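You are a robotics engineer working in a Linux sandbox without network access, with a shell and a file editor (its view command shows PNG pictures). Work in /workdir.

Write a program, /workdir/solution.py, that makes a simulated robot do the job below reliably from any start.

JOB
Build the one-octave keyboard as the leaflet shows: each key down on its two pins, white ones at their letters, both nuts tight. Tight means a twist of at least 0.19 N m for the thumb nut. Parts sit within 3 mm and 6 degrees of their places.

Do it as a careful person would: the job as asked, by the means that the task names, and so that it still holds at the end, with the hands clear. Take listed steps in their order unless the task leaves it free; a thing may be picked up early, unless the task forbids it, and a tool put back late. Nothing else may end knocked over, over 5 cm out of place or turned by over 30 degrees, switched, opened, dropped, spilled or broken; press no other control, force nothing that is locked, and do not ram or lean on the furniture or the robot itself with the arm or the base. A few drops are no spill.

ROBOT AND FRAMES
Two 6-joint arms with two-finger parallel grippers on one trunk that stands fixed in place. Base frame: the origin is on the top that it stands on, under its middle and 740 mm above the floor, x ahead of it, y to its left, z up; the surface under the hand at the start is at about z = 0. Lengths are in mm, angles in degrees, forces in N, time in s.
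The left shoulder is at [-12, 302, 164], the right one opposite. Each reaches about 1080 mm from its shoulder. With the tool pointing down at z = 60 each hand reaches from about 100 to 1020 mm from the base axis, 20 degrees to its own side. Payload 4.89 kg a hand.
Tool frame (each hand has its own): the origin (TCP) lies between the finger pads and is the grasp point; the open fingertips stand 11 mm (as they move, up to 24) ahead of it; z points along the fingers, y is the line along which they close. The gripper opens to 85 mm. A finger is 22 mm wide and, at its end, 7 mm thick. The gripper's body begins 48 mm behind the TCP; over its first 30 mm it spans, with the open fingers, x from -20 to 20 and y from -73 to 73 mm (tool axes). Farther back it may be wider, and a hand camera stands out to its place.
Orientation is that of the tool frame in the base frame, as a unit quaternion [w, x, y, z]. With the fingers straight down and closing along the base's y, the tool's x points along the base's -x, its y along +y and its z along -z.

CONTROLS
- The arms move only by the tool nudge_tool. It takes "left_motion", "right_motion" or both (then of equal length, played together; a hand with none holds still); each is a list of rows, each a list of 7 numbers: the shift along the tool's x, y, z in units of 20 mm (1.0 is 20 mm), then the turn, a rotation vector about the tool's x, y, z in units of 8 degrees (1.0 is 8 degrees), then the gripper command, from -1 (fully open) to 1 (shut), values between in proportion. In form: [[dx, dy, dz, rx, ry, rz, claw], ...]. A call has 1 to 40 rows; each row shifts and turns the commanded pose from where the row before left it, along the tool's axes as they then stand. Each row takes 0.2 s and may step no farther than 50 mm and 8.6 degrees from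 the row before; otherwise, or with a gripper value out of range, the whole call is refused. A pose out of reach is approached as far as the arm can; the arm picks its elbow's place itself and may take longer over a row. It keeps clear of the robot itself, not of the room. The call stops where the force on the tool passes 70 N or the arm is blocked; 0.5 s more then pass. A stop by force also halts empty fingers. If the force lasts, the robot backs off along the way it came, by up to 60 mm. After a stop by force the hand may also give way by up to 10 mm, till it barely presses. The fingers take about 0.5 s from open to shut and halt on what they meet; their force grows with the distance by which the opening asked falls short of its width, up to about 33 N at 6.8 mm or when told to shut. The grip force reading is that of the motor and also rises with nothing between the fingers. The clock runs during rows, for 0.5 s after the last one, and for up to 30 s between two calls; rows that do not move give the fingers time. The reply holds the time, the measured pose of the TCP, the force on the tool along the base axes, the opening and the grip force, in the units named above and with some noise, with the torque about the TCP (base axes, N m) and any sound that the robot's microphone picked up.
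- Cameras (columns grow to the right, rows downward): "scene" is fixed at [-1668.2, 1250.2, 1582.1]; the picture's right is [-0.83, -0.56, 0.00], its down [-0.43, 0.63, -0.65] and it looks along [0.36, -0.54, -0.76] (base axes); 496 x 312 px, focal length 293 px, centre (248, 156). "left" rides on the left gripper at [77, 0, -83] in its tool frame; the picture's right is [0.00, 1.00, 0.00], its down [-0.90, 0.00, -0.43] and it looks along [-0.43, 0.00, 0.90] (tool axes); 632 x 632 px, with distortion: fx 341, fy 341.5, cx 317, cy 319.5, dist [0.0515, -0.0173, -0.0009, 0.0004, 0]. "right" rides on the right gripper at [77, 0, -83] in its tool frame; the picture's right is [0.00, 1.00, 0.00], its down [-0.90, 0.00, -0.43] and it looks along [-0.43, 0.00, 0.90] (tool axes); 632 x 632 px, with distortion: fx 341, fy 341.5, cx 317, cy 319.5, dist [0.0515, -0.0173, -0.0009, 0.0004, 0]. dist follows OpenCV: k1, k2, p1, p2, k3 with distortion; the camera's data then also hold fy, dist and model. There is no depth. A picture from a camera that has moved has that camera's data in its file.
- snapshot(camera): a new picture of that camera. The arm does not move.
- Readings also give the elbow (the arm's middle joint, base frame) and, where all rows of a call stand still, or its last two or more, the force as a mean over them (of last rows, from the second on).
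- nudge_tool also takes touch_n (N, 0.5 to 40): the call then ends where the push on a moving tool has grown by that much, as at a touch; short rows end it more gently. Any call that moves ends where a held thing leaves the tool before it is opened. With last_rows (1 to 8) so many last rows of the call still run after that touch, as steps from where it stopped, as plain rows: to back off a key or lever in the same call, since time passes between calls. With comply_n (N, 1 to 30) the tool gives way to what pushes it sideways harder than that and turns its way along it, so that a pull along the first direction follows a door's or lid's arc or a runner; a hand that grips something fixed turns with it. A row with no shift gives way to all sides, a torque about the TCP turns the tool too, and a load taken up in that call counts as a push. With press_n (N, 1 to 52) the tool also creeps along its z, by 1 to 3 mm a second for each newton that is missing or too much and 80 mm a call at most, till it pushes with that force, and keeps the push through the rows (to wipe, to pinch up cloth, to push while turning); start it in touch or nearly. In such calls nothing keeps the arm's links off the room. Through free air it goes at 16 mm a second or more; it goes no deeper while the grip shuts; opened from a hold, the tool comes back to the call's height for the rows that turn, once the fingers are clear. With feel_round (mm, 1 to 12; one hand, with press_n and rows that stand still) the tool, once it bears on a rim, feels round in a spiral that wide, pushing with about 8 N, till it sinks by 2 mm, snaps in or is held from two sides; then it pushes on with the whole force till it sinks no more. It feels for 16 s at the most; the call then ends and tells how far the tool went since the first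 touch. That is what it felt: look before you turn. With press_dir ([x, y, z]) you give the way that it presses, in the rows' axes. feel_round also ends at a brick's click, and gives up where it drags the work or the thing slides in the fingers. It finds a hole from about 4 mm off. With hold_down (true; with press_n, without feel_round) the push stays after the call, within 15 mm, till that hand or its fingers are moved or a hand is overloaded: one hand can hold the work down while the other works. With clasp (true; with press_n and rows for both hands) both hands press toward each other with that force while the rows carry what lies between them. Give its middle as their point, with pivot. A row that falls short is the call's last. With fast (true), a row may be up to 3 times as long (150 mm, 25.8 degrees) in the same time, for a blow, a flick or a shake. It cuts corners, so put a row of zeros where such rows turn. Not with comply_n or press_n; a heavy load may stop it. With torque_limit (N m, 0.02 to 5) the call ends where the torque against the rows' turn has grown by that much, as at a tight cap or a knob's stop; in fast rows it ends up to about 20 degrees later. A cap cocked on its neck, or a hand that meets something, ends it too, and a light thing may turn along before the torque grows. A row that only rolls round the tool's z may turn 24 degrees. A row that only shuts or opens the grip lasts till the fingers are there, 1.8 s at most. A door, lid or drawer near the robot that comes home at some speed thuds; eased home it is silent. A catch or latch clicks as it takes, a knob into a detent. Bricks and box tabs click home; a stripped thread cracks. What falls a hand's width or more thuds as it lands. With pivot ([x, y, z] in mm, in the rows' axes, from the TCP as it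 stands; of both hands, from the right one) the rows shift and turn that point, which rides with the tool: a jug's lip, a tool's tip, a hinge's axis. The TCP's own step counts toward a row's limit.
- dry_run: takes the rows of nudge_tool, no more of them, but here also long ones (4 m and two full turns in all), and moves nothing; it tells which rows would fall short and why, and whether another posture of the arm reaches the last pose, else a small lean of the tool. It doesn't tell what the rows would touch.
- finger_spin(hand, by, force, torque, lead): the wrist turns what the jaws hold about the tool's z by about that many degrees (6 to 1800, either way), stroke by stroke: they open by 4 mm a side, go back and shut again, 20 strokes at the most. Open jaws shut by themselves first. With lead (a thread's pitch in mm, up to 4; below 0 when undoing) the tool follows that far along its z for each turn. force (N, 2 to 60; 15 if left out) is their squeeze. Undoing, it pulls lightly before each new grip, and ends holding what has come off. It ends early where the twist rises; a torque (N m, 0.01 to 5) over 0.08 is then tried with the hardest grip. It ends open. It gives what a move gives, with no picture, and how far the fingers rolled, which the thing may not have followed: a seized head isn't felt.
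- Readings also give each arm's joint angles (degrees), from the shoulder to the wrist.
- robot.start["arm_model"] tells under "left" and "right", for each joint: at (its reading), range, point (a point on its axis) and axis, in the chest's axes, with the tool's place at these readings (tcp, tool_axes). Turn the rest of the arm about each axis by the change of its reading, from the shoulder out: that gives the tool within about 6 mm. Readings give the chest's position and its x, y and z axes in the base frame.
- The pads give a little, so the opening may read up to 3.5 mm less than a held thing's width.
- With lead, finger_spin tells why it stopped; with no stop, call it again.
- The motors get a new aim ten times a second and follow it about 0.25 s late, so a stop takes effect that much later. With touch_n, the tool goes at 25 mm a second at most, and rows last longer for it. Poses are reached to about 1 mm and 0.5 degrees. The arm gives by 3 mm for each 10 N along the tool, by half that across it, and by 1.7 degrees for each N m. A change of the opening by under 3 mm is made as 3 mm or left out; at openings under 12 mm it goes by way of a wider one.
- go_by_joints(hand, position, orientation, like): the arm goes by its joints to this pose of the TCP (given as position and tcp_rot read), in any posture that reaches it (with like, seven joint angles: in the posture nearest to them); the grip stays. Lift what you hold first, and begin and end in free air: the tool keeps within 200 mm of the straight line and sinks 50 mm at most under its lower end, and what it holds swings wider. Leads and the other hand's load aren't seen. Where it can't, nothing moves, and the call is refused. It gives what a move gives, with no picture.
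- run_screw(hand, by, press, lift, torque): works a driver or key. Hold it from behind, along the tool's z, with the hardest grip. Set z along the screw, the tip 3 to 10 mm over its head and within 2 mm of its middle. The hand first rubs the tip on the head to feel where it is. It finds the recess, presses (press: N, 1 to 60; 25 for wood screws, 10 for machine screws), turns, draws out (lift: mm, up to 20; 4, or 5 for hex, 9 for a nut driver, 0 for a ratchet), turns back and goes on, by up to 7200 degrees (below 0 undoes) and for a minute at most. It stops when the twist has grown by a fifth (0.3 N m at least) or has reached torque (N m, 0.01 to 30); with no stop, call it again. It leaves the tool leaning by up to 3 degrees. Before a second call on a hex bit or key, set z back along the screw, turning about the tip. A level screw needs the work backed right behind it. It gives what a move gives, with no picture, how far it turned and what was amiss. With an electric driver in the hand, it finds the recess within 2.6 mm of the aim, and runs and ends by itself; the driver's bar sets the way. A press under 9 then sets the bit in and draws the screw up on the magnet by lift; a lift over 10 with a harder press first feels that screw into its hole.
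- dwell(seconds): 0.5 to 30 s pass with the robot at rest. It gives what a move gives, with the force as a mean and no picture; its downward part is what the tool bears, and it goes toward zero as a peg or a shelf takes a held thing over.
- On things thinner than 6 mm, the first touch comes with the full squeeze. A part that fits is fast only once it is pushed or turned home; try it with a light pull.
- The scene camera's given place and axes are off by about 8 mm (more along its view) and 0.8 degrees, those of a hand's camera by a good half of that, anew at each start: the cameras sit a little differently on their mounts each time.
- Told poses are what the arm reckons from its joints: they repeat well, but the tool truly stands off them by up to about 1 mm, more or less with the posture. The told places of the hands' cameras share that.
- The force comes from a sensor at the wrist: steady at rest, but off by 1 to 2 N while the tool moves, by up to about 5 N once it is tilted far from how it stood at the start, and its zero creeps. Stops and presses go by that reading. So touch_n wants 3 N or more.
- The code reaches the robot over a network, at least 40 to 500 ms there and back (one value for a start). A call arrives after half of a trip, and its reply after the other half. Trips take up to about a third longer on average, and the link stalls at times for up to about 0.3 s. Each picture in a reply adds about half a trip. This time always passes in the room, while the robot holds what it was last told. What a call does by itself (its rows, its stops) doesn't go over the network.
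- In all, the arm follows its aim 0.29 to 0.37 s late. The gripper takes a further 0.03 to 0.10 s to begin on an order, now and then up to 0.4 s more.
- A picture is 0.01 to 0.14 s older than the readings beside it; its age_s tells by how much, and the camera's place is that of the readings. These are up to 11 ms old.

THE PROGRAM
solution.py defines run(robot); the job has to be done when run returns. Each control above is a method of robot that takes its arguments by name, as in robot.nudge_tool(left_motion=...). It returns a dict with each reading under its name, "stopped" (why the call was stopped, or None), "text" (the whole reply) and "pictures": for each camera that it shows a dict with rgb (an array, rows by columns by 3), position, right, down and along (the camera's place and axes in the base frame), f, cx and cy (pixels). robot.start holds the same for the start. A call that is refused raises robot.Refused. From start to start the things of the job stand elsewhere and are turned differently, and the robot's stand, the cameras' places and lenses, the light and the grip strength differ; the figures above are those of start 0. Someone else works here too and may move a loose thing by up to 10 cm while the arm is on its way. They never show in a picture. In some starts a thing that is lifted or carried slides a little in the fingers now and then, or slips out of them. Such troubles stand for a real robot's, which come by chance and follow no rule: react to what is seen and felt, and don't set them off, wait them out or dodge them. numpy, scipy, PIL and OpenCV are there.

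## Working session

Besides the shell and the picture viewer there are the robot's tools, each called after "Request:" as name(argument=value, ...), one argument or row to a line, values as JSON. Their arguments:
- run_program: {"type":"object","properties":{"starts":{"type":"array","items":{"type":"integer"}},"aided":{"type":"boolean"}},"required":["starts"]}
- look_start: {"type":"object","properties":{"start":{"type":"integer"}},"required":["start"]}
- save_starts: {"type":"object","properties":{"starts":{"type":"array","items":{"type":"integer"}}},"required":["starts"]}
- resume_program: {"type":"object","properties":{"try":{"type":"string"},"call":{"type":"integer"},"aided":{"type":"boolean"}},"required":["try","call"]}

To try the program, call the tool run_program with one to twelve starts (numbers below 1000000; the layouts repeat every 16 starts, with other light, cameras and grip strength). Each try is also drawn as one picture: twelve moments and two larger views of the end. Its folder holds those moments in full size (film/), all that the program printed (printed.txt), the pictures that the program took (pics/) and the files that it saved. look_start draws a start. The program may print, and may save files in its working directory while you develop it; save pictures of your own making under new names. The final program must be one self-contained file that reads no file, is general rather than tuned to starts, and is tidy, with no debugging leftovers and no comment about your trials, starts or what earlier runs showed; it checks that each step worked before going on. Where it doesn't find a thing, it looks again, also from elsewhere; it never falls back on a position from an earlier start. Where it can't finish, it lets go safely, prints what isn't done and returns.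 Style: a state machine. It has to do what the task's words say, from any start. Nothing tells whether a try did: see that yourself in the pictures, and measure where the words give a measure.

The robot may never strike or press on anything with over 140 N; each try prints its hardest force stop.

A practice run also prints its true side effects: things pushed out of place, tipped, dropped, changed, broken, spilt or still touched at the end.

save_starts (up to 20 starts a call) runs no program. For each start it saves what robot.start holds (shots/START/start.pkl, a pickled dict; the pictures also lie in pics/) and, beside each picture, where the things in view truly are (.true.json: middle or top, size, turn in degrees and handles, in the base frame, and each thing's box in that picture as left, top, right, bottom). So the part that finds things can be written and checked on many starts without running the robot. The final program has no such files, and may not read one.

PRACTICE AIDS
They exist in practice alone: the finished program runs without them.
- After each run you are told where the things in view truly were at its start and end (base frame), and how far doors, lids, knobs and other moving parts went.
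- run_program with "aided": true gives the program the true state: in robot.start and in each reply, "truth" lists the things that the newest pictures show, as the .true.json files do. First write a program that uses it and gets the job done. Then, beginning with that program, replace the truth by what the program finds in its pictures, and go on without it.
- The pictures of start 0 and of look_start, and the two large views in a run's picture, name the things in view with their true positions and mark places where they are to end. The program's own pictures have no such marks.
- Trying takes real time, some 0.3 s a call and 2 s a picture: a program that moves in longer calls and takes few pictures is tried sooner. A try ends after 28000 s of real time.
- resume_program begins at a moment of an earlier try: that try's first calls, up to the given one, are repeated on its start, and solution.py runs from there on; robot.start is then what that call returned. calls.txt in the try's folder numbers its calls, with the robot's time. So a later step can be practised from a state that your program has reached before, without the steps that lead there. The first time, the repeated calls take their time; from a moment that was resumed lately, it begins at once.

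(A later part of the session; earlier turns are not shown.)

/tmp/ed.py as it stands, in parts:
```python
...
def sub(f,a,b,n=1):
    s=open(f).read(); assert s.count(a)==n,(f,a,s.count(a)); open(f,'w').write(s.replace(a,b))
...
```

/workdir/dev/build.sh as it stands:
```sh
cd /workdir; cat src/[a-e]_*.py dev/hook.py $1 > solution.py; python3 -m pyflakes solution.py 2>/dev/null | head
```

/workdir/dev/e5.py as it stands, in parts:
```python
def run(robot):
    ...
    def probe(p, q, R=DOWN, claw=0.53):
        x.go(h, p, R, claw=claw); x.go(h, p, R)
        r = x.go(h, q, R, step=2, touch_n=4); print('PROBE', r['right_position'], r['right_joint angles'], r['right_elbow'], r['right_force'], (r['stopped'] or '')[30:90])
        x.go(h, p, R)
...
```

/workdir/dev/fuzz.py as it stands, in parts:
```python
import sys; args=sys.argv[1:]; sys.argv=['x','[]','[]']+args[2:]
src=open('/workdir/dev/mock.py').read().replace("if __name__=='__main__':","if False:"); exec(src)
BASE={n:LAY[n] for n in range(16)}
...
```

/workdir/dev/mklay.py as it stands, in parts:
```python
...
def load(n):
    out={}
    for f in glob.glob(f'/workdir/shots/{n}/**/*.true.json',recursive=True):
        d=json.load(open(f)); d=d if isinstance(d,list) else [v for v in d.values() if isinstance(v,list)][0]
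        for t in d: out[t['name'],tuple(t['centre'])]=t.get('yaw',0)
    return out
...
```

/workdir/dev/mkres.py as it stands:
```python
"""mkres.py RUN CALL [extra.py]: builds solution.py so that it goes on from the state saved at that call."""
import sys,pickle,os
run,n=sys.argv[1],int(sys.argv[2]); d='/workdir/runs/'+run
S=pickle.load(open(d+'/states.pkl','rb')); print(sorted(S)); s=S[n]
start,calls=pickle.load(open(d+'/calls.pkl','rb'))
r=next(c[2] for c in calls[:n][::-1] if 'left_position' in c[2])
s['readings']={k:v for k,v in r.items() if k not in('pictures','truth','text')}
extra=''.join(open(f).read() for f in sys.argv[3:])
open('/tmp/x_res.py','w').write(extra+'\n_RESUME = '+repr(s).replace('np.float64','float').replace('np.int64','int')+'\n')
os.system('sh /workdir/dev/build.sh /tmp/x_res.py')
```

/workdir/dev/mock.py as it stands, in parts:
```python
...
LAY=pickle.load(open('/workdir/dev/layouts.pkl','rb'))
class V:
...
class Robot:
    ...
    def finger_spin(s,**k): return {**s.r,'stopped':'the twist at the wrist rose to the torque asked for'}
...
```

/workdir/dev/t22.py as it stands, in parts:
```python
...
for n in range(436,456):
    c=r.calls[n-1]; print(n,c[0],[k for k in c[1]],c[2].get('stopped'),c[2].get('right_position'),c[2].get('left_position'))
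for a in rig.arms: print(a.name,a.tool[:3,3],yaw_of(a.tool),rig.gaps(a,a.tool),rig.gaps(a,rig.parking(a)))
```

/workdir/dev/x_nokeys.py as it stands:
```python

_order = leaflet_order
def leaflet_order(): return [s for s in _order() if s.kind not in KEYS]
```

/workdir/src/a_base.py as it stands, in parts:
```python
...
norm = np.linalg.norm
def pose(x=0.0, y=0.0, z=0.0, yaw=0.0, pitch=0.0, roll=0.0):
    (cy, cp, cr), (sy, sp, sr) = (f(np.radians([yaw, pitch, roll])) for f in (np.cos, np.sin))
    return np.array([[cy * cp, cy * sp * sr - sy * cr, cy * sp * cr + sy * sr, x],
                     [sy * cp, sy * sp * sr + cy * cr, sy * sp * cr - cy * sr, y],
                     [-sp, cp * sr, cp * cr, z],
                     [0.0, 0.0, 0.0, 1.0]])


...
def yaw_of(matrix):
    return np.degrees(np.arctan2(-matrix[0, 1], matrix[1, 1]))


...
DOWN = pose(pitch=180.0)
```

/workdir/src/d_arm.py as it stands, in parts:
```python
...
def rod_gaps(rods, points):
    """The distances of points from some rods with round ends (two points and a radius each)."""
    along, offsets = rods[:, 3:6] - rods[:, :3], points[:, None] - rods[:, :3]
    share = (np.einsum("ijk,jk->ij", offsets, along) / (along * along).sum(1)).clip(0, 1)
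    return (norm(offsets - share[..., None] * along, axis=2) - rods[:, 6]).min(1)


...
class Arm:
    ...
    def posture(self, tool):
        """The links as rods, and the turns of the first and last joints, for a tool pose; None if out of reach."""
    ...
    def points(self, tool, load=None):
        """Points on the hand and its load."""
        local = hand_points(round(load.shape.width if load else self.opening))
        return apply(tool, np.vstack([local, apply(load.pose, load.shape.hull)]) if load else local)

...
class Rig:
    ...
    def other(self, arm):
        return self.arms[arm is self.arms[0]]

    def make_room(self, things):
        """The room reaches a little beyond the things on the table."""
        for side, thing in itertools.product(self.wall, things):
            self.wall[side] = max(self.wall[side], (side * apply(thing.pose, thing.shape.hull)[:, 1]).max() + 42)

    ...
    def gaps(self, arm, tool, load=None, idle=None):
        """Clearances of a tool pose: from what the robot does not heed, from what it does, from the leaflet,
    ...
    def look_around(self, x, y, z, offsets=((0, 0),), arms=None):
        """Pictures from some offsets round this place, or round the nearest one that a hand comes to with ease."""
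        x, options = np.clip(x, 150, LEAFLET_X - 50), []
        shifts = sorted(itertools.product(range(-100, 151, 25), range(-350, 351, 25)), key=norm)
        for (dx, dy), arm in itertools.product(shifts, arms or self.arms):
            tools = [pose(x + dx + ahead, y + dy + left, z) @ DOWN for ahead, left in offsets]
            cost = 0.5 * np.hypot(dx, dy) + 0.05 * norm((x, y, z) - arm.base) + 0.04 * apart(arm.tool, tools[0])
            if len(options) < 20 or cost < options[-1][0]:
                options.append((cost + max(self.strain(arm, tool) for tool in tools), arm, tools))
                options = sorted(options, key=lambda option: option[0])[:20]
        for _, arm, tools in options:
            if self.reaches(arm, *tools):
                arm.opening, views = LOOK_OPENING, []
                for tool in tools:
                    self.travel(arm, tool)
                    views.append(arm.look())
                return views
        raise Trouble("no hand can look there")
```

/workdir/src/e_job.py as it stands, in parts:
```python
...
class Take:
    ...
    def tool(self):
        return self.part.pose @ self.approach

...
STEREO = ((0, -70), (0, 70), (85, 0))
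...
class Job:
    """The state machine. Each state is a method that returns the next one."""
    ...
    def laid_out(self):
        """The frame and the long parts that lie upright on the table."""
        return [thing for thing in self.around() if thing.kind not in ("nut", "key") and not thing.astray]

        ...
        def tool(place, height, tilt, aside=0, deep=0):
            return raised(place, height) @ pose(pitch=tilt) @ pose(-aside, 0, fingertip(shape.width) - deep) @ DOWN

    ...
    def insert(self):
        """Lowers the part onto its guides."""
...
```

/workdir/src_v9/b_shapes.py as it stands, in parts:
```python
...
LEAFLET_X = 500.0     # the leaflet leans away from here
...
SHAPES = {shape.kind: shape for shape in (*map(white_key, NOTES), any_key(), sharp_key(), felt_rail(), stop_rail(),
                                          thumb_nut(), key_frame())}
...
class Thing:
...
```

```bash
cd /workdir; sed -n '420,445p;13,68p;147,156p;187,191p' src/c_vision.py; grep -n "look_around" src/*.py; cat dev/rt.py | head -40; sed -n 1,60p dev/mock.py
```

```text
def sample(image, pixels):
    flat = np.asarray(pixels, np.float32).reshape(-1, pixels.shape[-2], 2)
    values = cv2.remap(image, flat, None, cv2.INTER_LINEAR, borderMode=cv2.BORDER_REPLICATE)
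    return values.reshape(pixels.shape[:-1] + image.shape[2:])


class View:
    """A hand camera's picture, freed of distortion. The mount corrects the camera's told place."""

    def __init__(self, picture, tool, opening, mount):
        self.lens = np.array([[picture["f"], 0, picture["cx"]],
                              [0, picture.get("fy", picture["f"]), picture["cy"]], [0, 0, 1.0]])
        raw = np.asarray(picture["rgb"], np.float32)
        size = raw.shape[1::-1]
        maps = cv2.initUndistortRectifyMap(self.lens, np.array(picture.get("dist", [0] * 5), float), None,
                                           self.lens, size, cv2.CV_32FC1)
        self.rgb = cv2.GaussianBlur(cv2.remap(raw, *maps, cv2.INTER_CUBIC), (0, 0), 0.6).clip(0, 255)
        self.log = np.log(self.rgb + 10)
        self.told = pose(*picture["position"])
        self.told[:3, :3] = Rotation.from_matrix(np.c_[picture["right"], picture["down"], picture["along"]]).as_matrix()
        self.tool, self.mount = tool, mount
        covered = cv2.remap(np.zeros(raw.shape[:2], np.uint8), *maps, cv2.INTER_NEAREST, borderValue=1)
        slices = finger_slices(round(opening))
        for side, pair in itertools.product((1, -1), zip(slices, slices[1:])):
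            pixels = self.project(apply(tool, np.vstack(pair) * (1, side, 1)))
            cv2.fillConvexPoly(covered, cv2.convexHull(pixels.round().astype(np.int32)), 1)
        self.free = 1.0 - cv2.dilate(covered, np.ones((7, 7))).astype(np.float32)
        self.free[[0, -1]] = self.free[:, [0, -1]] = 0

    @property
    def camera(self):
        return self.told @ self.mount

    def project(self, points):
        local = apply(inv(self.camera), points)
        return local[..., :2] / np.maximum(local[..., 2:], 1.0) * self.lens.diagonal()[:2] + self.lens[:2, 2]

    def on_level(self, pixels, z):
        """The points at height z that these pixels show."""
        camera = self.camera
        rays = np.c_[pixels, np.ones(len(pixels))] @ (camera[:3, :3] @ inv(self.lens)).T
        return camera[:3, 3] + rays * ((z - camera[2, 3]) / np.minimum(rays[:, 2], -0.05))[:, None]

    def shows(self, points, things=()):
        """Which points are in the picture, with neither the fingers nor these things before them."""
        seen = sample(self.free, self.project(points)) > 0.99
        for thing in things:
            to_thing = inv(thing.pose)
            eye = apply(to_thing, self.camera[:3, 3])
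            rays = apply(to_thing, points) - eye + 1e-9
            cuts = (thing.shape.boxes.reshape(-1, 3, 2) - eye[:, None]) / rays[:, None, :, None]
            enter, leave = cuts.min(3).max(2), cuts.max(3).min(2)
            seen &= ~((enter < leave) & (enter < 1 - 2.0 / norm(rays, axis=1, keepdims=True))).any(1)
        return seen


def dark_spots(view, radius, count, channels=np.eye(3)):
    """Pixels of round spots of about this radius (mm) that are dark in one of these channels, the plainest first."""
    sigma = max(1.0, 0.75 * radius * view.lens[0, 0] / (view.camera[2, 3] - 15))
    smooth = cv2.GaussianBlur(view.log @ np.float32(channels).T, (0, 0), sigma)
    xx, yy, xy = (cv2.Sobel(smooth, cv2.CV_32F, *order) / 4 for order in ((2, 0), (0, 2), (1, 1)))
    depth = np.atleast_3d((xx + yy) / 2 - np.hypot((xx - yy) / 2, xy)).max(2) * sigma ** 2 * view.free
    rows, columns = np.nonzero((depth > 0.025) & (depth == cv2.dilate(depth, np.ones((7, 7)))))
    return np.c_[columns, rows][np.argsort(-depth[rows, columns])[:count]].astype(float)


def looks_like_nut(view, place):
    top, around = (colours(view, place, ring(0, 0, 13, radius, ANY)) for radius in (8, 19))
    return top[:, 0].std() < 0.12 and norm(np.median(top, 0) - np.median(around, 0)) > 0.1


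def find_stray(views, kind, others, hints):
    """A part that lies anyhow among the known things, or None."""
    shape = SHAPES[kind] if kind == "nut" else all_round(kind)
    guessed = nut_guesses(views, others) if kind == "nut" else bar_guesses(views, shape, others)
    best, best_score = None, 0.8 if kind == "nut" else 0.55
    for part in [Thing(shape, place) for place in hints] + guessed:
        quality, share = fit(views, part, others, FREE)
        score = quality - 0.05 * max(0, sunk(part, others) - (6 if kind == "nut" else 2.5)) - 0.3 * (1 - share)
        if score > best_score and all(other.gaps([part.core])[0] > 3 for other in others if other.kind != "frame"):
            best, best_score = part, score
    return best and as_it_lies(best)


def find_closely(view, part, others):
    """Moves a part to where a close view shows it, and a nut the right way up. Returns how well it shows."""
    flat_nuts = rolled("nut", 0), rolled("nut", 180)
    if part.astray and part.shape not in flat_nuts:
        return fit([view], part, others, reaches=(6, 4, 2.5))[0]
    found = [Thing(shape, part.pose) for shape in (flat_nuts if part.kind == "nut" else [part.shape])]
    qualities = [find_near([view], thing, others, range(-12, 13, 2), range(-6, 7, 2), (-3, 0, 3)) for thing in found]
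    best = found[np.argmax(qualities)]
    part.shape, part.pose = best.shape, best.pose
    return max(qualities)


def find_in_hand(view, held, others=()):
src/d_arm.py:391:    def look_around(self, x, y, z, offsets=((0, 0),), arms=None):
src/e_job.py:186:        view, = self.rig.look_around(x, y, 320)
src/e_job.py:194:        views = self.rig.look_around(x, y, 230, STEREO)
src/e_job.py:338:            frame, quality = find_frame(*self.rig.look_around(x, y, 320, arms=None if y > 0 else [right]))
src/e_job.py:625:        views = self.rig.look_around(*apply(self.frame.pose, (15, 0, 0))[:2], 200, ((0, 80), (0, -80)))
src/e_job.py:664:        fit(self.rig.look_around(*nut.middle[:2], 200, STEREO[:2]), nut, freedom=SEATED, reaches=(7, 4, 2.5))
import sys,pickle,glob,time,re,os
sys.path.insert(0,'/workdir/dev')
from show import sheet
exec(''.join(open(f).read() for f in sorted(glob.glob('/workdir/src/[a-e]_*.py'))))
np.set_printoptions(suppress=True,linewidth=200,precision=2)
log=lambda *a:None
def tool(rep,h):
    T=pose(*rep[h+'_position']); q=rep[h+'_tcp_rot']; T[:3,:3]=Rotation.from_quat([*q[1:],q[0]]).as_matrix(); return T
class Run:
    def __init__(s,name):
        s.d=f'/workdir/runs/{name}'; s.start,s.calls=pickle.load(open(s.d+'/calls.pkl','rb')); s.mount={'left':np.eye(4),'right':np.eye(4)}; s.frame={}
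        s.log=open(s.d+'/log.txt').read()
        for h,m,f,y in re.findall(r'calibrated (\w+) \S+ \[(.*?)\] \[(.*?)\] (\S+)',s.log): s.mount[h]=from_step(np.array(m.split(),float)); s.frame[h]=pose(*map(float,f.split()),float(y))
        s.pics=sorted((f for f in glob.glob(s.d+'/pics/*.png') if not os.path.basename(f).startswith('000')),key=lambda f:int(os.path.basename(f).split('_')[0]))
        s.snaps=[i+1 for i,c in enumerate(s.calls) if c[0]=='snapshot']
    def readings(s,n):
        return next((c[2] for c in s.calls[:n][::-1] if 'time' in c[2] and 'left_position' in c[2]),s.start)
    def view(s,n):
        c=s.calls[n-1]; h=c[1]['camera']; p=dict(c[2]['pictures'][h]); p['rgb']=cv2.imread(s.pics[s.snaps.index(n)])[:,:,::-1]; r=s.readings(n)
        return View(p,tool(r,h),r[h+'_gripper_width'],s.mount[h])
def draw(v,things,sc=1.,others=(),mask=True):
    im=v.rgb.astype(np.uint8).copy()
    if mask: im[v.free<.5]=im[v.free<.5]*.8+(0,0,40)
    im=cv2.resize(im,None,fx=sc,fy=sc,interpolation=cv2.INTER_CUBIC)
    for t in things:
        m=Match(v,t,[o for o in others if o is not t],2.5)
        if len(m.points):
            for u,ok in zip((v.project(apply(t.pose,m.points))+.5)*sc-.5,m.found&(abs(m.offset)<1.3)): cv2.circle(im,tuple(int(x*16) for x in u),16,(0,255,255) if ok else (255,0,255),-1,cv2.LINE_AA,4)
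    return im
def truth(r,n,name=None,near=None):
    T=r.calls[n-1][2].get('truth') or []
    T=[t for t in T if (name is None or name in t['name'])]
    if near is not None: T=sorted(T,key=lambda t:norm(np.array(t['centre'])-near))[:1]
    return [(t['name'],t['centre'],t['yaw'],t['tilt'],t['foot_top_z']) for t in T]
if __name__=='__main__':
    r=Run(sys.argv[1]); ns=[int(a) for a in sys.argv[2].split(',')]
    sheet([draw(r.view(n),[],mask=False) for n in ns],min(3,len(ns)),'/workdir/v/s1.png',float(sys.argv[3]) if len(sys.argv)>3 else 1)
"""Kinematic mock: tests the state machine and the planner, with vision replaced by the truth."""
import sys,pickle,glob,json,time,os
os.chdir('/tmp')
exec(''.join(open(f).read() for f in sorted(glob.glob('/workdir/src/[a-e]_*.py'))+['/workdir/dev/hook.py']))
VERBOSE=len(sys.argv)>3
LOG=[]
def log(*a):
    LOG.append(' '.join(str(round(float(x),1)) if isinstance(x,(float,np.floating)) else str(x) for x in a))
    if VERBOSE and not LOG[-1].startswith(('  ','frame','check','width','in hand','down','pre-')): print(LOG[-1][:170])
save_state=lambda j:None; save_seek=lambda *a:None
LAY=pickle.load(open('/workdir/dev/layouts.pkl','rb'))
class V:
    def __init__(s,t): s.tool=t
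class Robot:
    class Refused(Exception): pass
    def __init__(s,n):
        s.start=pickle.load(open(f'/workdir/shots/{n}/start.pkl','rb')); s.r={k:v for k,v in s.start.items() if k!='pictures'}; s.job=None; s.rows=0; s.worst=[1e9]*4
    def nudge_tool(s,left_motion=None,right_motion=None,**o):
        h='left' if left_motion else 'right'; rows=left_motion or right_motion; arm=[a for a in s.job.rig.arms if a.name==h][0]; T=arm.tool
        assert 1<=len(rows)<=40
        for r in rows:
            assert norm(r[:3])*20<=50 and norm(r[3:6])*8<=8.6, r
            T=T@from_step(np.array(r[:6])*(20,20,20,8,8,8)); s.rows+=1
            g=s.job.rig.gaps(arm,T,arm.load,s.job.rig.other(arm).tool); s.worst=np.minimum(s.worst,g)
            if (g[1]<20 or g[0]<6 or g[3]<30) and VERBOSE: print('    TIGHT',h,T[:3,3].round(),round(yaw_of(T)),np.round(g))
        if 'touch_n' in o and sys._getframe(4).f_code.co_name=='insert' and s.job.seat.kind=='nut':
            T=raised(T,6.5); stop='touch'
        else: stop=None
        q=Rotation.from_matrix(T[:3,:3]).as_quat(); w=(1-rows[-1][6])*42.5
        f=sys._getframe(4)
        if f.f_code.co_name=='grasp': w=f.f_locals['shape'].width
        elif arm.load: w=arm.load.shape.width
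        s.r={**s.r,h+'_position':list(T[:3,3]),h+'_tcp_rot':[q[3],*q[:3]],h+'_gripper_width':w,'stopped':stop,'time':s.rows*.1,'text':''}
        return s.r
    def dry_run(s,left_motion=None,right_motion=None):
        h='left' if left_motion else 'right'; rows=left_motion or right_motion; arm=[a for a in s.job.rig.arms if a.name==h][0]; T=arm.tool; s.dry=getattr(s,'dry',0)+1
        assert 1<=len(rows)<=40
        s.far=max(getattr(s,'far',0),sum(norm(r[:3])*20 for r in rows))
        for r in rows:
            T=T@from_step(np.array(r[:6])*(20,20,20,8,8,8))
            if s.job.rig.gaps(arm,T,None,s.job.rig.other(arm).tool)[1]<22: return {'text':'short'}
        return {'text':'every row is in reach'}
    def finger_spin(s,**k): return {**s.r,'stopped':'the twist at the wrist rose to the torque asked for'}
Arm.look=lambda s:V(s.tool)
fit=lambda *a,**k:(1.,1.); support=lambda *a,**k:(1.,1.); find_in_hand=lambda *a:1.; find_near=lambda *a:1.; merged=lambda v,k,o:k+FIRST(); find_parts=lambda *a:[]
def trial(n,seed):
    global find_closely,find_frame,FIRST,table_edge,find_stray,dev_drop
    rng=np.random.default_rng(seed); L=LAY[n]; robot=Robot(n); job=Job(robot); robot.job=hints_job=job; LOG.clear()
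    find_frame=lambda v:(Thing(SHAPES['frame'],L['frame']),1.); first=[Thing(SHAPES[k],p) for k,p in L['parts']]
    def find_closely(v,part,o):
        if part.kind=='nut' and job.seat.tries==1 and os.environ.get('FLIP'): part.shape=rolled('nut',180)
        return 1.
    def FIRST():
        r=first[:]; first.clear(); return r
    def dev_drop(job):
        if seed and rng.random()<.25 and job.seat.kind!='nut':
            job.origin=job.part.pose; job.rig.readings[job.arm.name+'_gripper_width']=0; raise Trouble('dropped')
    def find_stray(views,kind,others,hints):
        if hasattr(job,'dragged'): p=job.dragged; del job.dragged; return p
        if hasattr(job,'laid'): p=job.laid; del job.laid; return p
```

```bash
cd /workdir; grep -h "scan 130" runs/02[124]_start*/log.txt | cut -c1-110 | head -20; grep -l "scan 130" runs/02[124]_start*/log.txt | tr '\n' ' '; cat > /tmp/e3.py <<'E'
import sys; sys.path.insert(0,'/tmp')
from ed import *
sub(A,'''        """Pictures from some offsets round this place, or round the nearest one that a hand comes to with ease."""
        x, options = np.clip(x, 150, LEAFLET_X - 50), []
''','''        """Pictures from some offsets round this place, or round the nearest one that a hand comes to with ease.
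        Close to the robot, the hand leans so as to look back between the arms' bases."""
        x, options = np.clip(x, 60, LEAFLET_X - 50), []
        stance = pose(pitch=25 * (x < 150)) @ pose(z=z) @ DOWN
''')
sub(A,'''            tools = [pose(x + dx + ahead, y + dy + left, z) @ DOWN for ahead, left in offsets]
''','''            tools = [pose(x + dx + ahead, y + dy + left) @ stance for ahead, left in offsets]
''')
sub(V,'''def find_stray(views''','''def clashes(part, other):
    """Whether a part would be inside another one, or a nut on top of a nut."""
    if part.kind == other.kind == "nut":
        return norm((part.middle - other.middle)[:2]) < 20
    return other.kind != "frame" and other.gaps([part.core])[0] <= 3


def find_stray(views''')
sub(V,'''all(other.gaps([part.core])[0] > 3 for other in others if other.kind != "frame"):''','''not any(clashes(part, other) for other in others):''')
sub('/workdir/dev/mock.py',"""    def finger_spin(s,**k): return""","""    def finger_spin(s,**k): return""")
sub('/workdir/dev/mock.py',"Arm.look=lambda s:V(s.tool)","Arm.look=lambda s:V(s.tool); Arm.turn_hard=lambda s,*a:0.3")
E
python3 /tmp/e3.py; sed -n '/def survey/,/def choose/p' src/e_job.py; sed -n '60,100p' dev/mock.py
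```

```text
319 scan 130.67 -707.05 [ 149.  -707.5] [816, 596] D(194,-698) nut(38,-157) nut(109,-159) stop rail(281,178) E
838 scan 130 -250 [ 150.2 -250.1] [816, 596] 
844 scan 130 200 [200.7 250.5] [816, 596] 
498 scan 130 -250 [ 149.6 -249.4] [839, 596] nut(8,-163)
777 scan 130 -250 [ 149.9 -249.5] [747, 596] 
783 scan 130 200 [198.7 249.4] [747, 596] 
979 scan 130 -250 [ 149.5 -250. ] [747, 596] 
985 scan 130 200 [200.  249.3] [747, 596] 
1228 scan 130 -250 [ 149.2 -250.1] [747, 596] 
1234 scan 130 200 [199.5 250.7] [747, 596] 
runs/021_start305/log.txt runs/021_start316/log.txt runs/022_start403/log.txt     def survey(self):
        """Finds the frame, calibrates the cameras on it and finds the parts beside it."""
        right, left = self.rig.arms
        best = 0.0
        for x, y in ((330, -280), (330, -100), (330, -460), (330, 100), (230, -200), (450, -200)):
            frame, quality = find_frame(*self.rig.look_around(x, y, 320, arms=None if y > 0 else [right]))
            log("frame", quality, frame and frame.pose[:3, 3])
            if quality > best:
                self.frame, best = frame, quality
            if best > 0.75:
                break
        if best < 0.55:
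            raise Trouble("the frame was not found")
        y = self.frame.pose[1, 3]
        self.rig.make_room([self.frame])
        for arm, offsets in ((right, (-180, -360)), (left, (200, 380))):
            self.calibrate(arm)
            for dy in offsets:
                self.scan(310, y + dy)
        ys = [thing.middle[1] for thing in self.laid_out()]
        self.berths = [pose(*thing.middle[:2], 0, yaw_of(thing.pose)) for thing in self.laid_out()]
        self.berths += [pose(self.frame.middle[0] + dx, y) for dx in (0, -30) for y in np.arange(min(ys), max(ys), 12)]
        return self.choose

    def choose(self):
        if hasattr(job,'laid'): p=job.laid; del job.laid; return p
        if kind=='nut': return Thing(hints_job.lost[0].shape,hints_job.lost[0].pose)
        sh=rolled(kind,int(rng.choice([0,90,180,270])))
        for _ in range(200):
            if rng.random()<.3: p=job.frame.pose@pose(rng.normal(0,20),rng.normal(0,50),rng.uniform(40,65),rng.normal(0,20),rng.normal(0,8),rng.normal(0,10))
            else: p=job.origin@pose(rng.normal(0,15),rng.normal(0,20),-sh.low[2],rng.normal(0,8))
            t=Thing(sh,p)
            if room_round(t,others)>0 and abs(t.middle[1])<job.rig.wall[-1]-46: return t
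    pa=Job.press_below
    def press_at(s,arm,tool,shifts,force):
        pa(s,arm,tool,shifts,force); s.dragged=Thing(s.part.shape,tool@shifts[2]@inv(tool)@s.part.pose)
    job.press_below=press_at.__get__(job)
    pd=Job.put_down
    def put_down(s):
        r=pd(s)
        if s.lost: s.laid=s.lost[-1]
        return r
    job.put_down=put_down.__get__(job)
    if os.environ.get('NOKEYS'): job.seats=[x for x in job.seats if x.kind not in KEYS]
    t=time.process_time(); job.run()
    c=lambda w:sum(l.startswith(w) for l in LOG)
    print(' start',n,seed,'rows',robot.rows,'gaps',robot.worst.round(),'cpu',round(time.process_time()-t),'drops',c('DROPPED'),'meet',c('meeting'),'drag',c('drag'),'dry',robot.dry,c('dry'),int(robot.far),'put',[l.split()[2] for l in LOG if l.startswith('put down')],'lean',[(l.split()[2],l.split()[-1]) for l in LOG if l.startswith('plan') and abs(float(l.split()[-1]))>1],[l[8:] for l in LOG if l.startswith('TROUBLE') and 'dropped' not in l],flush=True)
if __name__=='__main__':
    for n in eval(sys.argv[1]):
        for seed in eval(sys.argv[2]): trial(n,seed)
```

```bash
cd /workdir; cat > /tmp/t_look.py <<'E'
import sys; sys.argv=['x','[]','[]']
exec(open('/workdir/dev/mock.py').read().replace("if __name__=='__main__':","if 0:"))
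robot=Robot(6); job=Job(robot); robot.job=job; L=LAY[6]; job.frame=Thing(SHAPES['frame'],L['frame']); job.loose=[Thing(SHAPES[k],p) for k,p in L['parts']]; job.rig.make_room(job.laid_out())
for x,y,z,o in ((69,118,230,STEREO),(69,-21,230,STEREO),(-60,118,230,STEREO),(10,-160,230,STEREO),(130,-250,320,((0,0),)),(130,200,320,((0,0),)),(130,-700,230,STEREO),(100,-400,230,STEREO),(100,300,230,STEREO)):
    t=time.time(); vs=job.rig.look_around(x,y,z,o); print(x,y,[v.tool[:3,3].round().tolist() for v in vs],robot.worst.round(),round(time.time()-t,1))
E
python3 /tmp/t_look.py; timeout 250 python3 dev/mock.py "[6,12]" "[0]"
```

```text
69 118 [[166.0, 48.0, 208.0], [166.0, 188.0, 208.0], [251.0, 118.0, 208.0]] [ 18. 106. 129. 100.] 0.4
69 -21 [[166.0, -91.0, 208.0], [166.0, 49.0, 208.0], [251.0, -21.0, 208.0]] [ 18. 106. 129. 100.] 0.3
-60 118 [[157.0, 48.0, 208.0], [157.0, 188.0, 208.0], [242.0, 118.0, 208.0]] [ 13. 100. 129. 100.] 0.3
10 -160 [[157.0, -230.0, 208.0], [157.0, -90.0, 208.0], [242.0, -160.0, 208.0]] [ 13.  63. 129. 100.] 1.7
130 -250 [[265.0, -250.0, 290.0]] [ 13.  63. 129. 100.] 0.1
130 200 [[265.0, 200.0, 290.0]] [ 13.  63. 129. 100.] 0.2
130 -700 [[202.0, -520.0, 208.0], [202.0, -380.0, 208.0], [287.0, -450.0, 208.0]] [ 13.  34. 129. 100.] 2.1
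100 -400 [[197.0, -470.0, 208.0], [197.0, -330.0, 208.0], [282.0, -400.0, 208.0]] [ 13.  34. 129. 100.] 1.4
100 300 [[222.0, 230.0, 208.0], [222.0, 370.0, 208.0], [307.0, 300.0, 208.0]] [ 13.  34. 129. 100.] 0.4
The twist on the left nut is 0.30 N m.
The twist on the right nut is 0.30 N m.
The keyboard is built.
 start 6 0 rows 1552 gaps [ -2.  32. -12.  29.] cpu 55 drops 0 meet 0 drag 0 dry 160 0 1415 put [] lean [] []
The twist on the left nut is 0.30 N m.
The twist on the right nut is 0.30 N m.
The keyboard is built.
 start 12 0 rows 1497 gaps [-13.  34. -63.  50.] cpu 59 drops 0 meet 0 drag 0 dry 163 0 1400 put ['nut'] lean [('G', '-10.0')] []
```

```bash
cd /workdir; python3 dev/mkres.py 028_start406 201 dev/x_nokeys.py
```

```text
[60, 80, 107, 134, 190, 194, 201, 225, 232, 282, 289, 349, 644, 942]
```

Request:
resume_program(
  try="028_start406",
  call=201,
)

```text
start 406: the program ran to its end; ended at 575 s after 199 calls; force stops 0; side effects: none; picture: runs/029_start406/film.png
truly, at the start (base frame, mm): key frame middle [349.0, -26.0, 39.0], turned -90.0 degrees; note c key middle [273.0, -240.0, 9.0], turned -89.0 degrees; sharp key middle [381.0, 131.0, 15.0], turned -93.0 degrees; note d key middle [322.0, -450.0, 9.0], turned -87.0 degrees; sharp key middle [234.0, 173.0, 15.0], turned -89.0 degrees; note e key middle [326.0, -333.0, 9.0], turned -87.0 degrees; note f key middle [259.0, -184.0, 9.0], turned -86.0 degrees; sharp key middle [333.0, 211.0, 15.0], turned -93.0 degrees; note g key middle [399.0, -505.0, 9.0], turned 92.0 degrees; sharp key middle [348.0, 248.0, 15.0], turned -90.0 degrees; note a key middle [321.0, -288.0, 9.0], turned -90.0 degrees; sharp key middle [246.0, 281.0, 15.0], turned 93.0 degrees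; note b key middle [379.0, -392.0, 9.0], turned -87.0 degrees; felt rail middle [231.0, 362.0, 7.0], turned -3.0 degrees; stop rail middle [264.0, 410.0, 7.0], turned 179.0 degrees; keyboard leaflet middle [615.0, -54.0, 133.0], turned -89.0 degrees
truly, at the end (base frame, mm): key frame middle [349.0, -25.0, 39.0], turned -90.0 degrees; note c key middle [273.0, -240.0, 9.0], turned -89.0 degrees; sharp key middle [381.0, 131.0, 15.0], turned -93.0 degrees; sharp key middle [234.0, 173.0, 15.0], turned -89.0 degrees; note e key middle [326.0, -333.0, 9.0], turned -87.0 degrees; note f key middle [259.0, -184.0, 9.0], turned -86.0 degrees; sharp key middle [333.0, 211.0, 15.0], turned -93.0 degrees; note g key middle [399.0, -505.0, 9.0], turned 92.0 degrees; sharp key middle [348.0, 248.0, 15.0], turned -90.0 degrees; note a key middle [321.0, -288.0, 9.0], turned -90.0 degrees; sharp key middle [246.0, 281.0, 15.0], turned 93.0 degrees; felt rail middle [469.0, -25.0, 23.0], turned -90.0 degrees; stop rail middle [393.0, -25.0, 60.0], turned -90.0 degrees; thumb nut middle [393.0, 76.0, 73.0], turned 114.0 degrees; thumb nut middle [-8.0, 158.0, 7.0], turned 1.0 degrees
The step put_down did not work: no hand has a free way
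The step put_down did not work: no hand has a free way
The step put_down did not work: no hand has a free way
The step locate did not work: the right arm has no free way
The step locate did not work: the right arm has no free way
The step locate did not work: the right arm has no free way
The step locate did not work: the right arm has no free way
The step locate did not work: the right arm has no free way
The step locate did not work: the right arm has no free way
The step locate did not work: the right arm has no free way
The step locate did not work: the right arm has no free way
The right hand is not parked: the right arm has no free way
Not done: the right nut
```

```bash
cd /workdir; cut -c1-220 runs/029_start406/log.txt | head -60
```

```text
0 /workdir/runs/029_start406
0 ===== the right nut 451.4
14 seek nut 69.06 118.52
14 flat nut [ -7.65 157.57   6.5 ]
14 found None
14 ===== the right nut 468.6
18 plan right nut [ -7.65 157.57   6.5 ] [  4.16  -1.11  29.46   3.14  23.86 -14.78] True 0.0
21 pre-grasp 1.0 [-1.02  0.56  5.66]
23 width 25.5
25 lifted [-0.22  0.34  0.   -0.   -0.    0.  ]
26 dry 14 right hand would fall short: row 1, 2, 3, 4, 5, 6, 7, 8, 9, 10, 11, 12, 13 (row 1: the arm would meet the other arm; short by 31.0 mm and 1.0 degrees; another posture of the arm reaches the last pose)
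27 dry 15 right hand would fall short: row 1, 2, 3, 4, 5, 6, 7, 8, 9, 10, 11, 12, 13, 14 (row 1: the arm would meet the other arm; short by 35.0 mm and 1.0 degrees; another posture of the arm reaches the last pose)
28 dry 17 right hand would fall short: row 1, 2, 3, 4, 5, 6, 7, 8, 9, 10, 11, 12, 13, 14, 15, 16 (row 1: the arm would meet the other arm; short by 34.0 mm and 0.0 degrees; another posture of the arm reaches the last pos
29 dry 14 right hand would fall short: row 1, 2, 3, 4, 5, 6, 7, 8, 9, 10, 11, 12, 13 (row 1: the arm would meet the other arm; short by 31.0 mm and 1.0 degrees; another posture of the arm reaches the last pose)
30 dry 15 right hand would fall short: row 1, 2, 3, 4, 5, 6, 7, 8, 9, 10, 11, 12, 13, 14 (row 1: the arm would meet the other arm; short by 35.0 mm and 1.0 degrees; another posture of the arm reaches the last pose)
31 dry 17 right hand would fall short: row 1, 2, 3, 4, 5, 6, 7, 8, 9, 10, 11, 12, 13, 14, 15, 16 (row 1: the arm would meet the other arm; short by 34.0 mm and 0.0 degrees; another posture of the arm reaches the last pos
32 dry 14 right hand would fall short: row 1, 2, 3, 4, 5, 6, 7, 8, 9, 10, 11, 12, 13 (row 1: the arm would meet the other arm; short by 31.0 mm and 1.0 degrees; another posture of the arm reaches the last pose)
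33 dry 15 right hand would fall short: row 1, 2, 3, 4, 5, 6, 7, 8, 9, 10, 11, 12, 13, 14 (row 1: the arm would meet the other arm; short by 35.0 mm and 1.0 degrees; another posture of the arm reaches the last pose)
34 dry 17 right hand would fall short: row 1, 2, 3, 4, 5, 6, 7, 8, 9, 10, 11, 12, 13, 14, 15, 16 (row 1: the arm would meet the other arm; short by 34.0 mm and 0.0 degrees; another posture of the arm reaches the last pos
35 dry 14 right hand would fall short: row 1, 2, 3, 4, 5, 6, 7, 8, 9, 10, 11, 12, 13 (row 1: the arm would meet the other arm; short by 31.0 mm and 1.0 degrees; another posture of the arm reaches the last pose)
36 dry 15 right hand would fall short: row 1, 2, 3, 4, 5, 6, 7, 8, 9, 10, 11, 12, 13, 14 (row 1: the arm would meet the other arm; short by 35.0 mm and 1.0 degrees; another posture of the arm reaches the last pose)
37 dry 17 right hand would fall short: row 1, 2, 3, 4, 5, 6, 7, 8, 9, 10, 11, 12, 13, 14, 15, 16 (row 1: the arm would meet the other arm; short by 34.0 mm and 0.0 degrees; another posture of the arm reaches the last pos
38 dry 15 right hand would fall short: row 1, 2, 3, 4, 5, 6, 7, 8, 9, 10, 11, 12, 13, 14 (row 1: the arm would meet the other arm; short by 31.0 mm and 1.0 degrees; another posture of the arm reaches the last pose)
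39 dry 15 right hand would fall short: row 1, 2, 3, 4, 5, 6, 7, 8, 9, 10, 11, 12, 13, 14 (row 1: the arm would meet the other arm; short by 35.0 mm and 1.0 degrees; another posture of the arm reaches the last pose)
40 dry 18 right hand would fall short: row 1, 2, 3, 4, 5, 6, 7, 8, 9, 10, 11, 12, 13, 14, 15, 16, 17 (row 1: the arm would meet the other arm; short by 34.0 mm and 0.0 degrees; another posture of the arm reaches the last
41 dry 14 right hand would fall short: row 1, 2, 3, 4, 5, 6, 7, 8, 9, 10, 11, 12, 13 (row 1: the arm would meet the other arm; short by 31.0 mm and 1.0 degrees; another posture of the arm reaches the last pose)
42 dry 15 right hand would fall short: row 1, 2, 3, 4, 5, 6, 7, 8, 9, 10, 11, 12, 13, 14 (row 1: the arm would meet the other arm; short by 35.0 mm and 1.0 degrees; another posture of the arm reaches the last pose)
43 dry 17 right hand would fall short: row 1, 2, 3, 4, 5, 6, 7, 8, 9, 10, 11, 12, 13, 14, 15, 16 (row 1: the arm would meet the other arm; short by 34.0 mm and 0.0 degrees; another posture of the arm reaches the last pos
44 dry 15 right hand would fall short: row 1, 2, 3, 4, 5, 6, 7, 8, 9, 10, 11, 12, 13, 14 (row 1: the arm would meet the other arm; short by 31.0 mm and 1.0 degrees; another posture of the arm reaches the last pose)
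45 dry 16 right hand would fall short: row 1, 2, 3, 4, 5, 6, 7, 8, 9, 10, 11, 12, 13, 14, 15 (row 1: the arm would meet the other arm; short by 35.0 mm and 1.0 degrees; another posture of the arm reaches the last pose)
46 dry 18 right hand would fall short: row 1, 2, 3, 4, 5, 6, 7, 8, 9, 10, 11, 12, 13, 14, 15, 16, 17 (row 1: the arm would meet the other arm; short by 34.0 mm and 0.0 degrees; another posture of the arm reaches the last
47 dry 14 right hand would fall short: row 1, 2, 3, 4, 5, 6, 7, 8, 9, 10, 11, 12, 13 (row 1: the arm would meet the other arm; short by 31.0 mm and 1.0 degrees; another posture of the arm reaches the last pose)
48 dry 15 right hand would fall short: row 1, 2, 3, 4, 5, 6, 7, 8, 9, 10, 11, 12, 13, 14 (row 1: the arm would meet the other arm; short by 35.0 mm and 1.0 degrees; another posture of the arm reaches the last pose)
49 dry 18 right hand would fall short: row 1, 2, 3, 4, 5, 6, 7, 8, 9, 10, 11, 12, 13, 14, 15, 16, 17 (row 1: the arm would meet the other arm; short by 34.0 mm and 0.0 degrees; another posture of the arm reaches the last
50 dry 16 right hand would fall short: row 1, 2, 3, 4, 5, 6, 7, 8, 9, 10, 11, 12, 13, 14, 15 (row 1: the arm would meet the other arm; short by 31.0 mm and 1.0 degrees; another posture of the arm reaches the last pose)
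51 dry 17 right hand would fall short: row 1, 2, 3, 4, 5, 6, 7, 8, 9, 10, 11, 12, 13, 14, 15, 16 (row 1: the arm would meet the other arm; short by 35.0 mm and 1.0 degrees; another posture of the arm reaches the last pos
52 dry 19 right hand would fall short: row 1, 2, 3, 4, 5, 6, 7, 8, 9, 10, 11, 12, 13, 14, 15, 16, 17, 18 (row 1: the arm would meet the other arm; short by 34.0 mm and 0.0 degrees; another posture of the arm reaches the 
53 dry 15 right hand would fall short: row 1, 2, 3, 4, 5, 6, 7, 8, 9, 10, 11, 12, 13, 14 (row 1: the arm would meet the other arm; short by 31.0 mm and 1.0 degrees; another posture of the arm reaches the last pose)
54 dry 15 right hand would fall short: row 1, 2, 3, 4, 5, 6, 7, 8, 9, 10, 11, 12, 13, 14 (row 1: the arm would meet the other arm; short by 35.0 mm and 1.0 degrees; another posture of the arm reaches the last pose)
55 dry 18 right hand would fall short: row 1, 2, 3, 4, 5, 6, 7, 8, 9, 10, 11, 12, 13, 14, 15, 16, 17 (row 1: the arm would meet the other arm; short by 34.0 mm and 0.0 degrees; another posture of the arm reaches the last
56 dry 15 right hand would fall short: row 1, 2, 3, 4, 5, 6, 7, 8, 9, 10, 11, 12, 13, 14 (row 1: the arm would meet the other arm; short by 31.0 mm and 1.0 degrees; another posture of the arm reaches the last pose)
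57 dry 16 right hand would fall short: row 1, 2, 3, 4, 5, 6, 7, 8, 9, 10, 11, 12, 13, 14, 15 (row 1: the arm would meet the other arm; short by 35.0 mm and 1.0 degrees; another posture of the arm reaches the last pose)
58 dry 18 right hand would fall short: row 1, 2, 3, 4, 5, 6, 7, 8, 9, 10, 11, 12, 13, 14, 15, 16, 17 (row 1: the arm would meet the other arm; short by 34.0 mm and 0.0 degrees; another posture of the arm reaches the last
59 dry 15 right hand would fall short: row 1, 2, 3, 4, 5, 6, 7, 8, 9, 10, 11, 12, 13, 14 (row 1: the arm would meet the other arm; short by 31.0 mm and 1.0 degrees; another posture of the arm reaches the last pose)
60 dry 16 right hand would fall short: row 1, 2, 3, 4, 5, 6, 7, 8, 9, 10, 11, 12, 13, 14, 15 (row 1: the arm would meet the other arm; short by 35.0 mm and 1.0 degrees; another posture of the arm reaches the last pose)
61 dry 18 right hand would fall short: row 1, 2, 3, 4, 5, 6, 7, 8, 9, 10, 11, 12, 13, 14, 15, 16, 17 (row 1: the arm would meet the other arm; short by 34.0 mm and 0.0 degrees; another posture of the arm reaches the last
62 dry 14 right hand would fall short: row 1, 2, 3, 4, 5, 6, 7, 8, 9, 10, 11, 12, 13 (row 1: the arm would meet the other arm; short by 31.0 mm and 1.0 degrees; another posture of the arm reaches the last pose)
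63 dry 14 right hand would fall short: row 1, 2, 3, 4, 5, 6, 7, 8, 9, 10, 11, 12, 13 (row 1: the arm would meet the other arm; short by 35.0 mm and 1.0 degrees; another posture of the arm reaches the last pose)
64 dry 17 right hand would fall short: row 1, 2, 3, 4, 5, 6, 7, 8, 9, 10, 11, 12, 13, 14, 15, 16 (row 1: the arm would meet the other arm; short by 34.0 mm and 0.0 degrees; another posture of the arm reaches the last pos
65 dry 13 right hand would fall short: row 1, 2, 3, 4, 5, 6, 7, 8, 9, 10, 11, 12 (row 1: the arm would meet the other arm; short by 31.0 mm and 1.0 degrees; another posture of the arm reaches the last pose)
66 dry 14 right hand would fall short: row 1, 2, 3, 4, 5, 6, 7, 8, 9, 10, 11, 12, 13 (row 1: the arm would meet the other arm; short by 35.0 mm and 1.0 degrees; another posture of the arm reaches the last pose)
67 dry 17 right hand would fall short: row 1, 2, 3, 4, 5, 6, 7, 8, 9, 10, 11, 12, 13, 14, 15, 16 (row 1: the arm would meet the other arm; short by 34.0 mm and 0.0 degrees; another posture of the arm reaches the last pos
68 dry 15 right hand would fall short: row 1, 2, 3, 4, 5, 6, 7, 8, 9, 10, 11, 12, 13, 14 (row 1: the arm would meet the other arm; short by 31.0 mm and 1.0 degrees; another posture of the arm reaches the last pose)
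69 dry 16 right hand would fall short: row 1, 2, 3, 4, 5, 6, 7, 8, 9, 10, 11, 12, 13, 14, 15 (row 1: the arm would meet the other arm; short by 35.0 mm and 1.0 degrees; another posture of the arm reaches the last pose)
70 dry 19 right hand would fall short: row 1, 2, 3, 4, 5, 6, 7, 8, 9, 10, 11, 12, 13, 14, 15, 16, 17, 18 (row 1: the arm would meet the other arm; short by 34.0 mm and 1.0 degrees; another posture of the arm reaches the 
71 dry 13 right hand would fall short: row 1, 2, 3, 4, 5, 6, 7, 8, 9, 10, 11, 12 (row 1: the arm would meet the other arm; short by 31.0 mm and 1.0 degrees; another posture of the arm reaches the last pose)
72 dry 14 right hand would fall short: row 1, 2, 3, 4, 5, 6, 7, 8, 9, 10, 11, 12, 13 (row 1: the arm would meet the other arm; short by 35.0 mm and 1.0 degrees; another posture of the arm reaches the last pose)
73 dry 16 right hand would fall short: row 1, 2, 3, 4, 5, 6, 7, 8, 9, 10, 11, 12, 13, 14, 15 (row 1: the arm would meet the other arm; short by 34.0 mm and 0.0 degrees; another posture of the arm reaches the last pose)
73 TROUBLE no hand has a free way
74 dry 14 right hand would fall short: row 1, 2, 3, 4, 5, 6, 7, 8, 9, 10, 11, 12, 13 (row 1: the arm would meet the other arm; short by 31.0 mm and 1.0 degrees; another posture of the arm reaches the last pose)
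```

```bash
cd /workdir; cat > /tmp/t_gap.py <<'E'
import sys; sys.argv=['x','[]','[]']
exec(open('/workdir/dev/mock.py').read().replace("if __name__=='__main__':","if 0:"))
start,calls=pickle.load(open('/workdir/runs/029_start406/calls.pkl','rb'))
robot=Robot(6); job=Job(robot); robot.job=job; rig=job.rig; R,Lf=rig.arms
for i,(n,kw,r) in enumerate(calls[:27]):
    if n=='nudge_tool' and i>14:
        rig.readings=r
        links=R.posture(R.tool)[0]; ol=Lf.posture(Lf.tool)[0]
        axes=np.linspace(links[:,:3],links[:,3:6],12,axis=1)
        G=np.array([[(rod_gaps(ol[j:j+1],axes[k])-links[k,6]).min() for j in range(9)] for k in range(9)])
        k,j=np.unravel_index(G.argmin(),G.shape)
        hand=np.array([rod_gaps(ol[j:j+1],R.points(R.tool)).min() for j in range(9)])
        print(i+1,list(kw),len(list(kw.values())[0]),r['right_position'],round(yaw_of(R.tool)),r['right_joint angles'],r['left_position'],r['left_joint angles'],np.round(rig.gaps(R,R.tool,None,Lf.tool)),'link',k,j,G.min().round(),'hand',hand.argmin(),hand.min().round(),r['stopped'], r['text'][-120:].replace('\n','|'))
    elif i>14: print(i+1,n,r.get('text','')[:100].replace('\n','|'))
print(G.round())
print(links.round()); print(ol.round())
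print(np.round(np.array(calls[25][1]['right_motion'])*(20,20,20,8,8,8,1),1))
print(np.round(np.array(calls[23][1]['right_motion'])*(20,20,20,8,8,8,1),1))
import collections
print(collections.Counter(r['text'][r['text'].find('(row'):][:46] for n,kw,r in calls if n=='dry_run'))
E
python3 /tmp/t_gap.py; sed -n '75,200p' runs/029_start406/log.txt | grep -v " dry " | cut -c1-200
```

```text
16 ['left_motion'] 13 [415.0, -425.3, 500.5] 0 [-23.0, -16.9, 0.0, 80.9, 64.0, 90.0, -23.0] [415.2, 427.3, 499.4] [-23.3, -17.0, 0.0, 81.2, 64.3, 90.1, -23.1] [ 28. 186. 360. 100.] link 4 4 339.0 hand 4 633.0 None z of: [150.0, -190.0]|chest position: [-0.0, 0.1, 163.8]|chest axes: [[1.0, 0.0, 0.0], [0.0, 1.0, 0.0], [0.0, 0.0, 1.0]]
17 dry_run every row is in reach
18 dry_run every row is in reach
19 dry_run every row is in reach
20 ['right_motion'] 27 [11.3, 151.9, 62.0] -15 [71.1, 21.0, 0.0, 113.4, 132.5, 66.1, 85.7] [415.2, 427.3, 499.3] [-23.3, -17.0, 0.0, 81.2, 64.3, 90.1, -23.1] [ 76.  40. 370. 100.] link 8 2 49.0 hand 2 35.0 None  z of: [50.0, -230.0]|chest position: [-0.0, 0.1, 163.8]|chest axes: [[1.0, 0.0, 0.0], [0.0, 1.0, 0.0], [0.0, 0.0, 1.0]]
21 snapshot taken
22 ['right_motion', 'touch_n'] 7 [-4.7, 157.0, 29.5] -9 [72.9, 25.6, 0.0, 112.3, 134.3, 66.3, 81.6] [415.2, 427.2, 499.3] [-23.3, -17.0, 0.0, 81.2, 64.3, 90.1, -23.1] [ 44.  42. 363. 100.] link 8 2 42.0 hand 2 44.0 None  z of: [90.0, -240.0]|chest position: [-0.0, 0.1, 163.8]|chest axes: [[1.0, 0.0, 0.0], [0.0, 1.0, 0.0], [0.0, 0.0, 1.0]]
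23 ['right_motion'] 1 [-4.6, 157.1, 29.5] -9 [72.9, 25.6, 0.0, 112.3, 134.3, 66.3, 81.6] [415.2, 427.2, 499.3] [-23.3, -17.0, 0.0, 81.2, 64.3, 90.1, -23.1] [ 44.  42. 363. 100.] link 8 2 42.0 hand 2 44.0 None  z of: [90.0, -240.0]|chest position: [-0.0, 0.1, 163.8]|chest axes: [[1.0, 0.0, 0.0], [0.0, 1.0, 0.0], [0.0, 0.0, 1.0]]
24 ['right_motion'] 5 [-4.5, 156.7, 134.4] -9 [72.9, 15.9, 0.0, 106.7, 119.0, 66.3, 81.6] [415.2, 427.1, 499.3] [-23.3, -17.0, 0.0, 81.2, 64.3, 90.1, -23.1] [149.  31. 427. 100.] link 7 3 35.0 hand 2 26.0 None  z of: [60.0, -210.0]|chest position: [-0.0, 0.1, 163.8]|chest axes: [[1.0, 0.0, 0.0], [0.0, 1.0, 0.0], [0.0, 0.0, 1.0]]
25 snapshot taken
26 dry_run right hand would fall short: row 1, 2, 3, 4, 5, 6, 7, 8, 9, 10, 11, 12, 13 (row 1: the arm would mee
27 dry_run right hand would fall short: row 1, 2, 3, 4, 5, 6, 7, 8, 9, 10, 11, 12, 13, 14 (row 1: the arm would
[[690. 700. 588. 610. 721. 855. 989. 985. 972.]
 [700. 710. 582. 596. 635. 781. 899. 894. 902.]
 [686. 682. 568. 578. 613. 746. 910. 906. 911.]
 [700. 665. 558. 422. 394. 550. 667. 660. 737.]
 [754. 671. 583. 403. 375. 529. 636. 630. 692.]
 [434. 358. 242. 199. 248. 394. 455. 451. 447.]
 [382. 297. 200. 122. 169. 306. 445. 441. 435.]
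 [315. 215. 128.  35. 135. 251. 406. 401. 401.]
 [228. 164.  63.  36. 139. 255. 410. 405. 405.]]
[[  60. -420.   -1.   60. -420.   14.   75.]
 [  60. -420.   34.   60. -420.  179.   65.]
 [  60. -420.  164.  -79. -377.  164.   62.]
 [ -72. -379.  164.  -38. -268.  573.   46.]
 [ -51. -264.  573.  113. -315.  573.   62.]
 [  94. -309.  573.  185.    9.  362.   44.]
 [ 196.    5.  362.   63.   46.  362.   54.]
 [  60.   35.  363.   93.  142.  356.   52.]
 [  93.  142.  356.   40.  150.  237.   48.]]
[[ 60. 420.  -1.  60. 420.  14.  75.]
 [ 60. 420.  34.  60. 420. 179.  65.]
 [ 60. 420. 164. 117. 287. 164.  62.]
 [114. 293. 164.   0. 244. 570.  46.]
 [  6. 231. 570. -62. 390. 570.  62.]
 [-54. 371. 570. 273. 504. 741.  44.]
 [268. 515. 741. 323. 387. 741.  54.]
 [312. 382. 741. 415. 427. 741.  52.]
 [415. 427. 741. 415. 427. 611.  48.]]
[[-35.3   6.4 -15.7  -0.3   0.    0.7   1. ]
 [-35.3   7.  -15.7  -0.3   0.    0.7   1. ]
 [-35.2   7.5 -15.7  -0.3   0.    0.7   1. ]
 [-35.1   8.  -15.6  -0.3   0.    0.7   1. ]
 [-35.    8.6 -15.6  -0.3   0.    0.7   1. ]
 [-34.9   9.1 -15.5  -0.3   0.    0.7   1. ]
 [-34.7   9.6 -15.5  -0.3   0.    0.7   1. ]
 [ -5.8  39.8  -2.6   0.   -0.    0.    1. ]
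 [ -5.8  39.8  -2.6   0.   -0.    0.    1. ]
 [ -5.8  39.8  -2.6   0.   -0.    0.    1. ]
 [ -5.8  39.8  -2.6   0.   -0.    0.    1. ]
 [ -5.8  39.8  -2.6   0.   -0.    0.    1. ]
 [-30.5  -0.   68.5  -0.   -0.    0.    1. ]]
[[ 14.2  -0.1 -32.   -0.   -0.   -0.    1. ]
 [ 14.2  -0.1 -32.   -0.   -0.   -0.    1. ]
 [ 14.2  -0.1 -32.   -0.   -0.   -0.    1. ]
 [  0.    0.    0.   -0.   -0.   -0.    1. ]
 [  0.    0.    0.   -0.   -0.   -0.    1. ]]
Counter({'(row 1: the arm would meet the other arm; shor': 171, 'h': 11})
121 TROUBLE no hand has a free way
169 TROUBLE no hand has a free way
172 ===== the right nut 557.0
175 TROUBLE the right arm has no free way
175 ===== the right nut 557.0
178 TROUBLE the right arm has no free way
178 ===== the right nut 557.0
181 TROUBLE the right arm has no free way
181 ===== the right nut 557.0
184 TROUBLE the right arm has no free way
184 ===== the right nut 557.0
187 TROUBLE the right arm has no free way
187 ===== the right nut 557.0
190 TROUBLE the right arm has no free way
190 ===== the right nut 557.0
193 TROUBLE the right arm has no free way
193 ===== the right nut 557.0
196 TROUBLE the right arm has no free way
```

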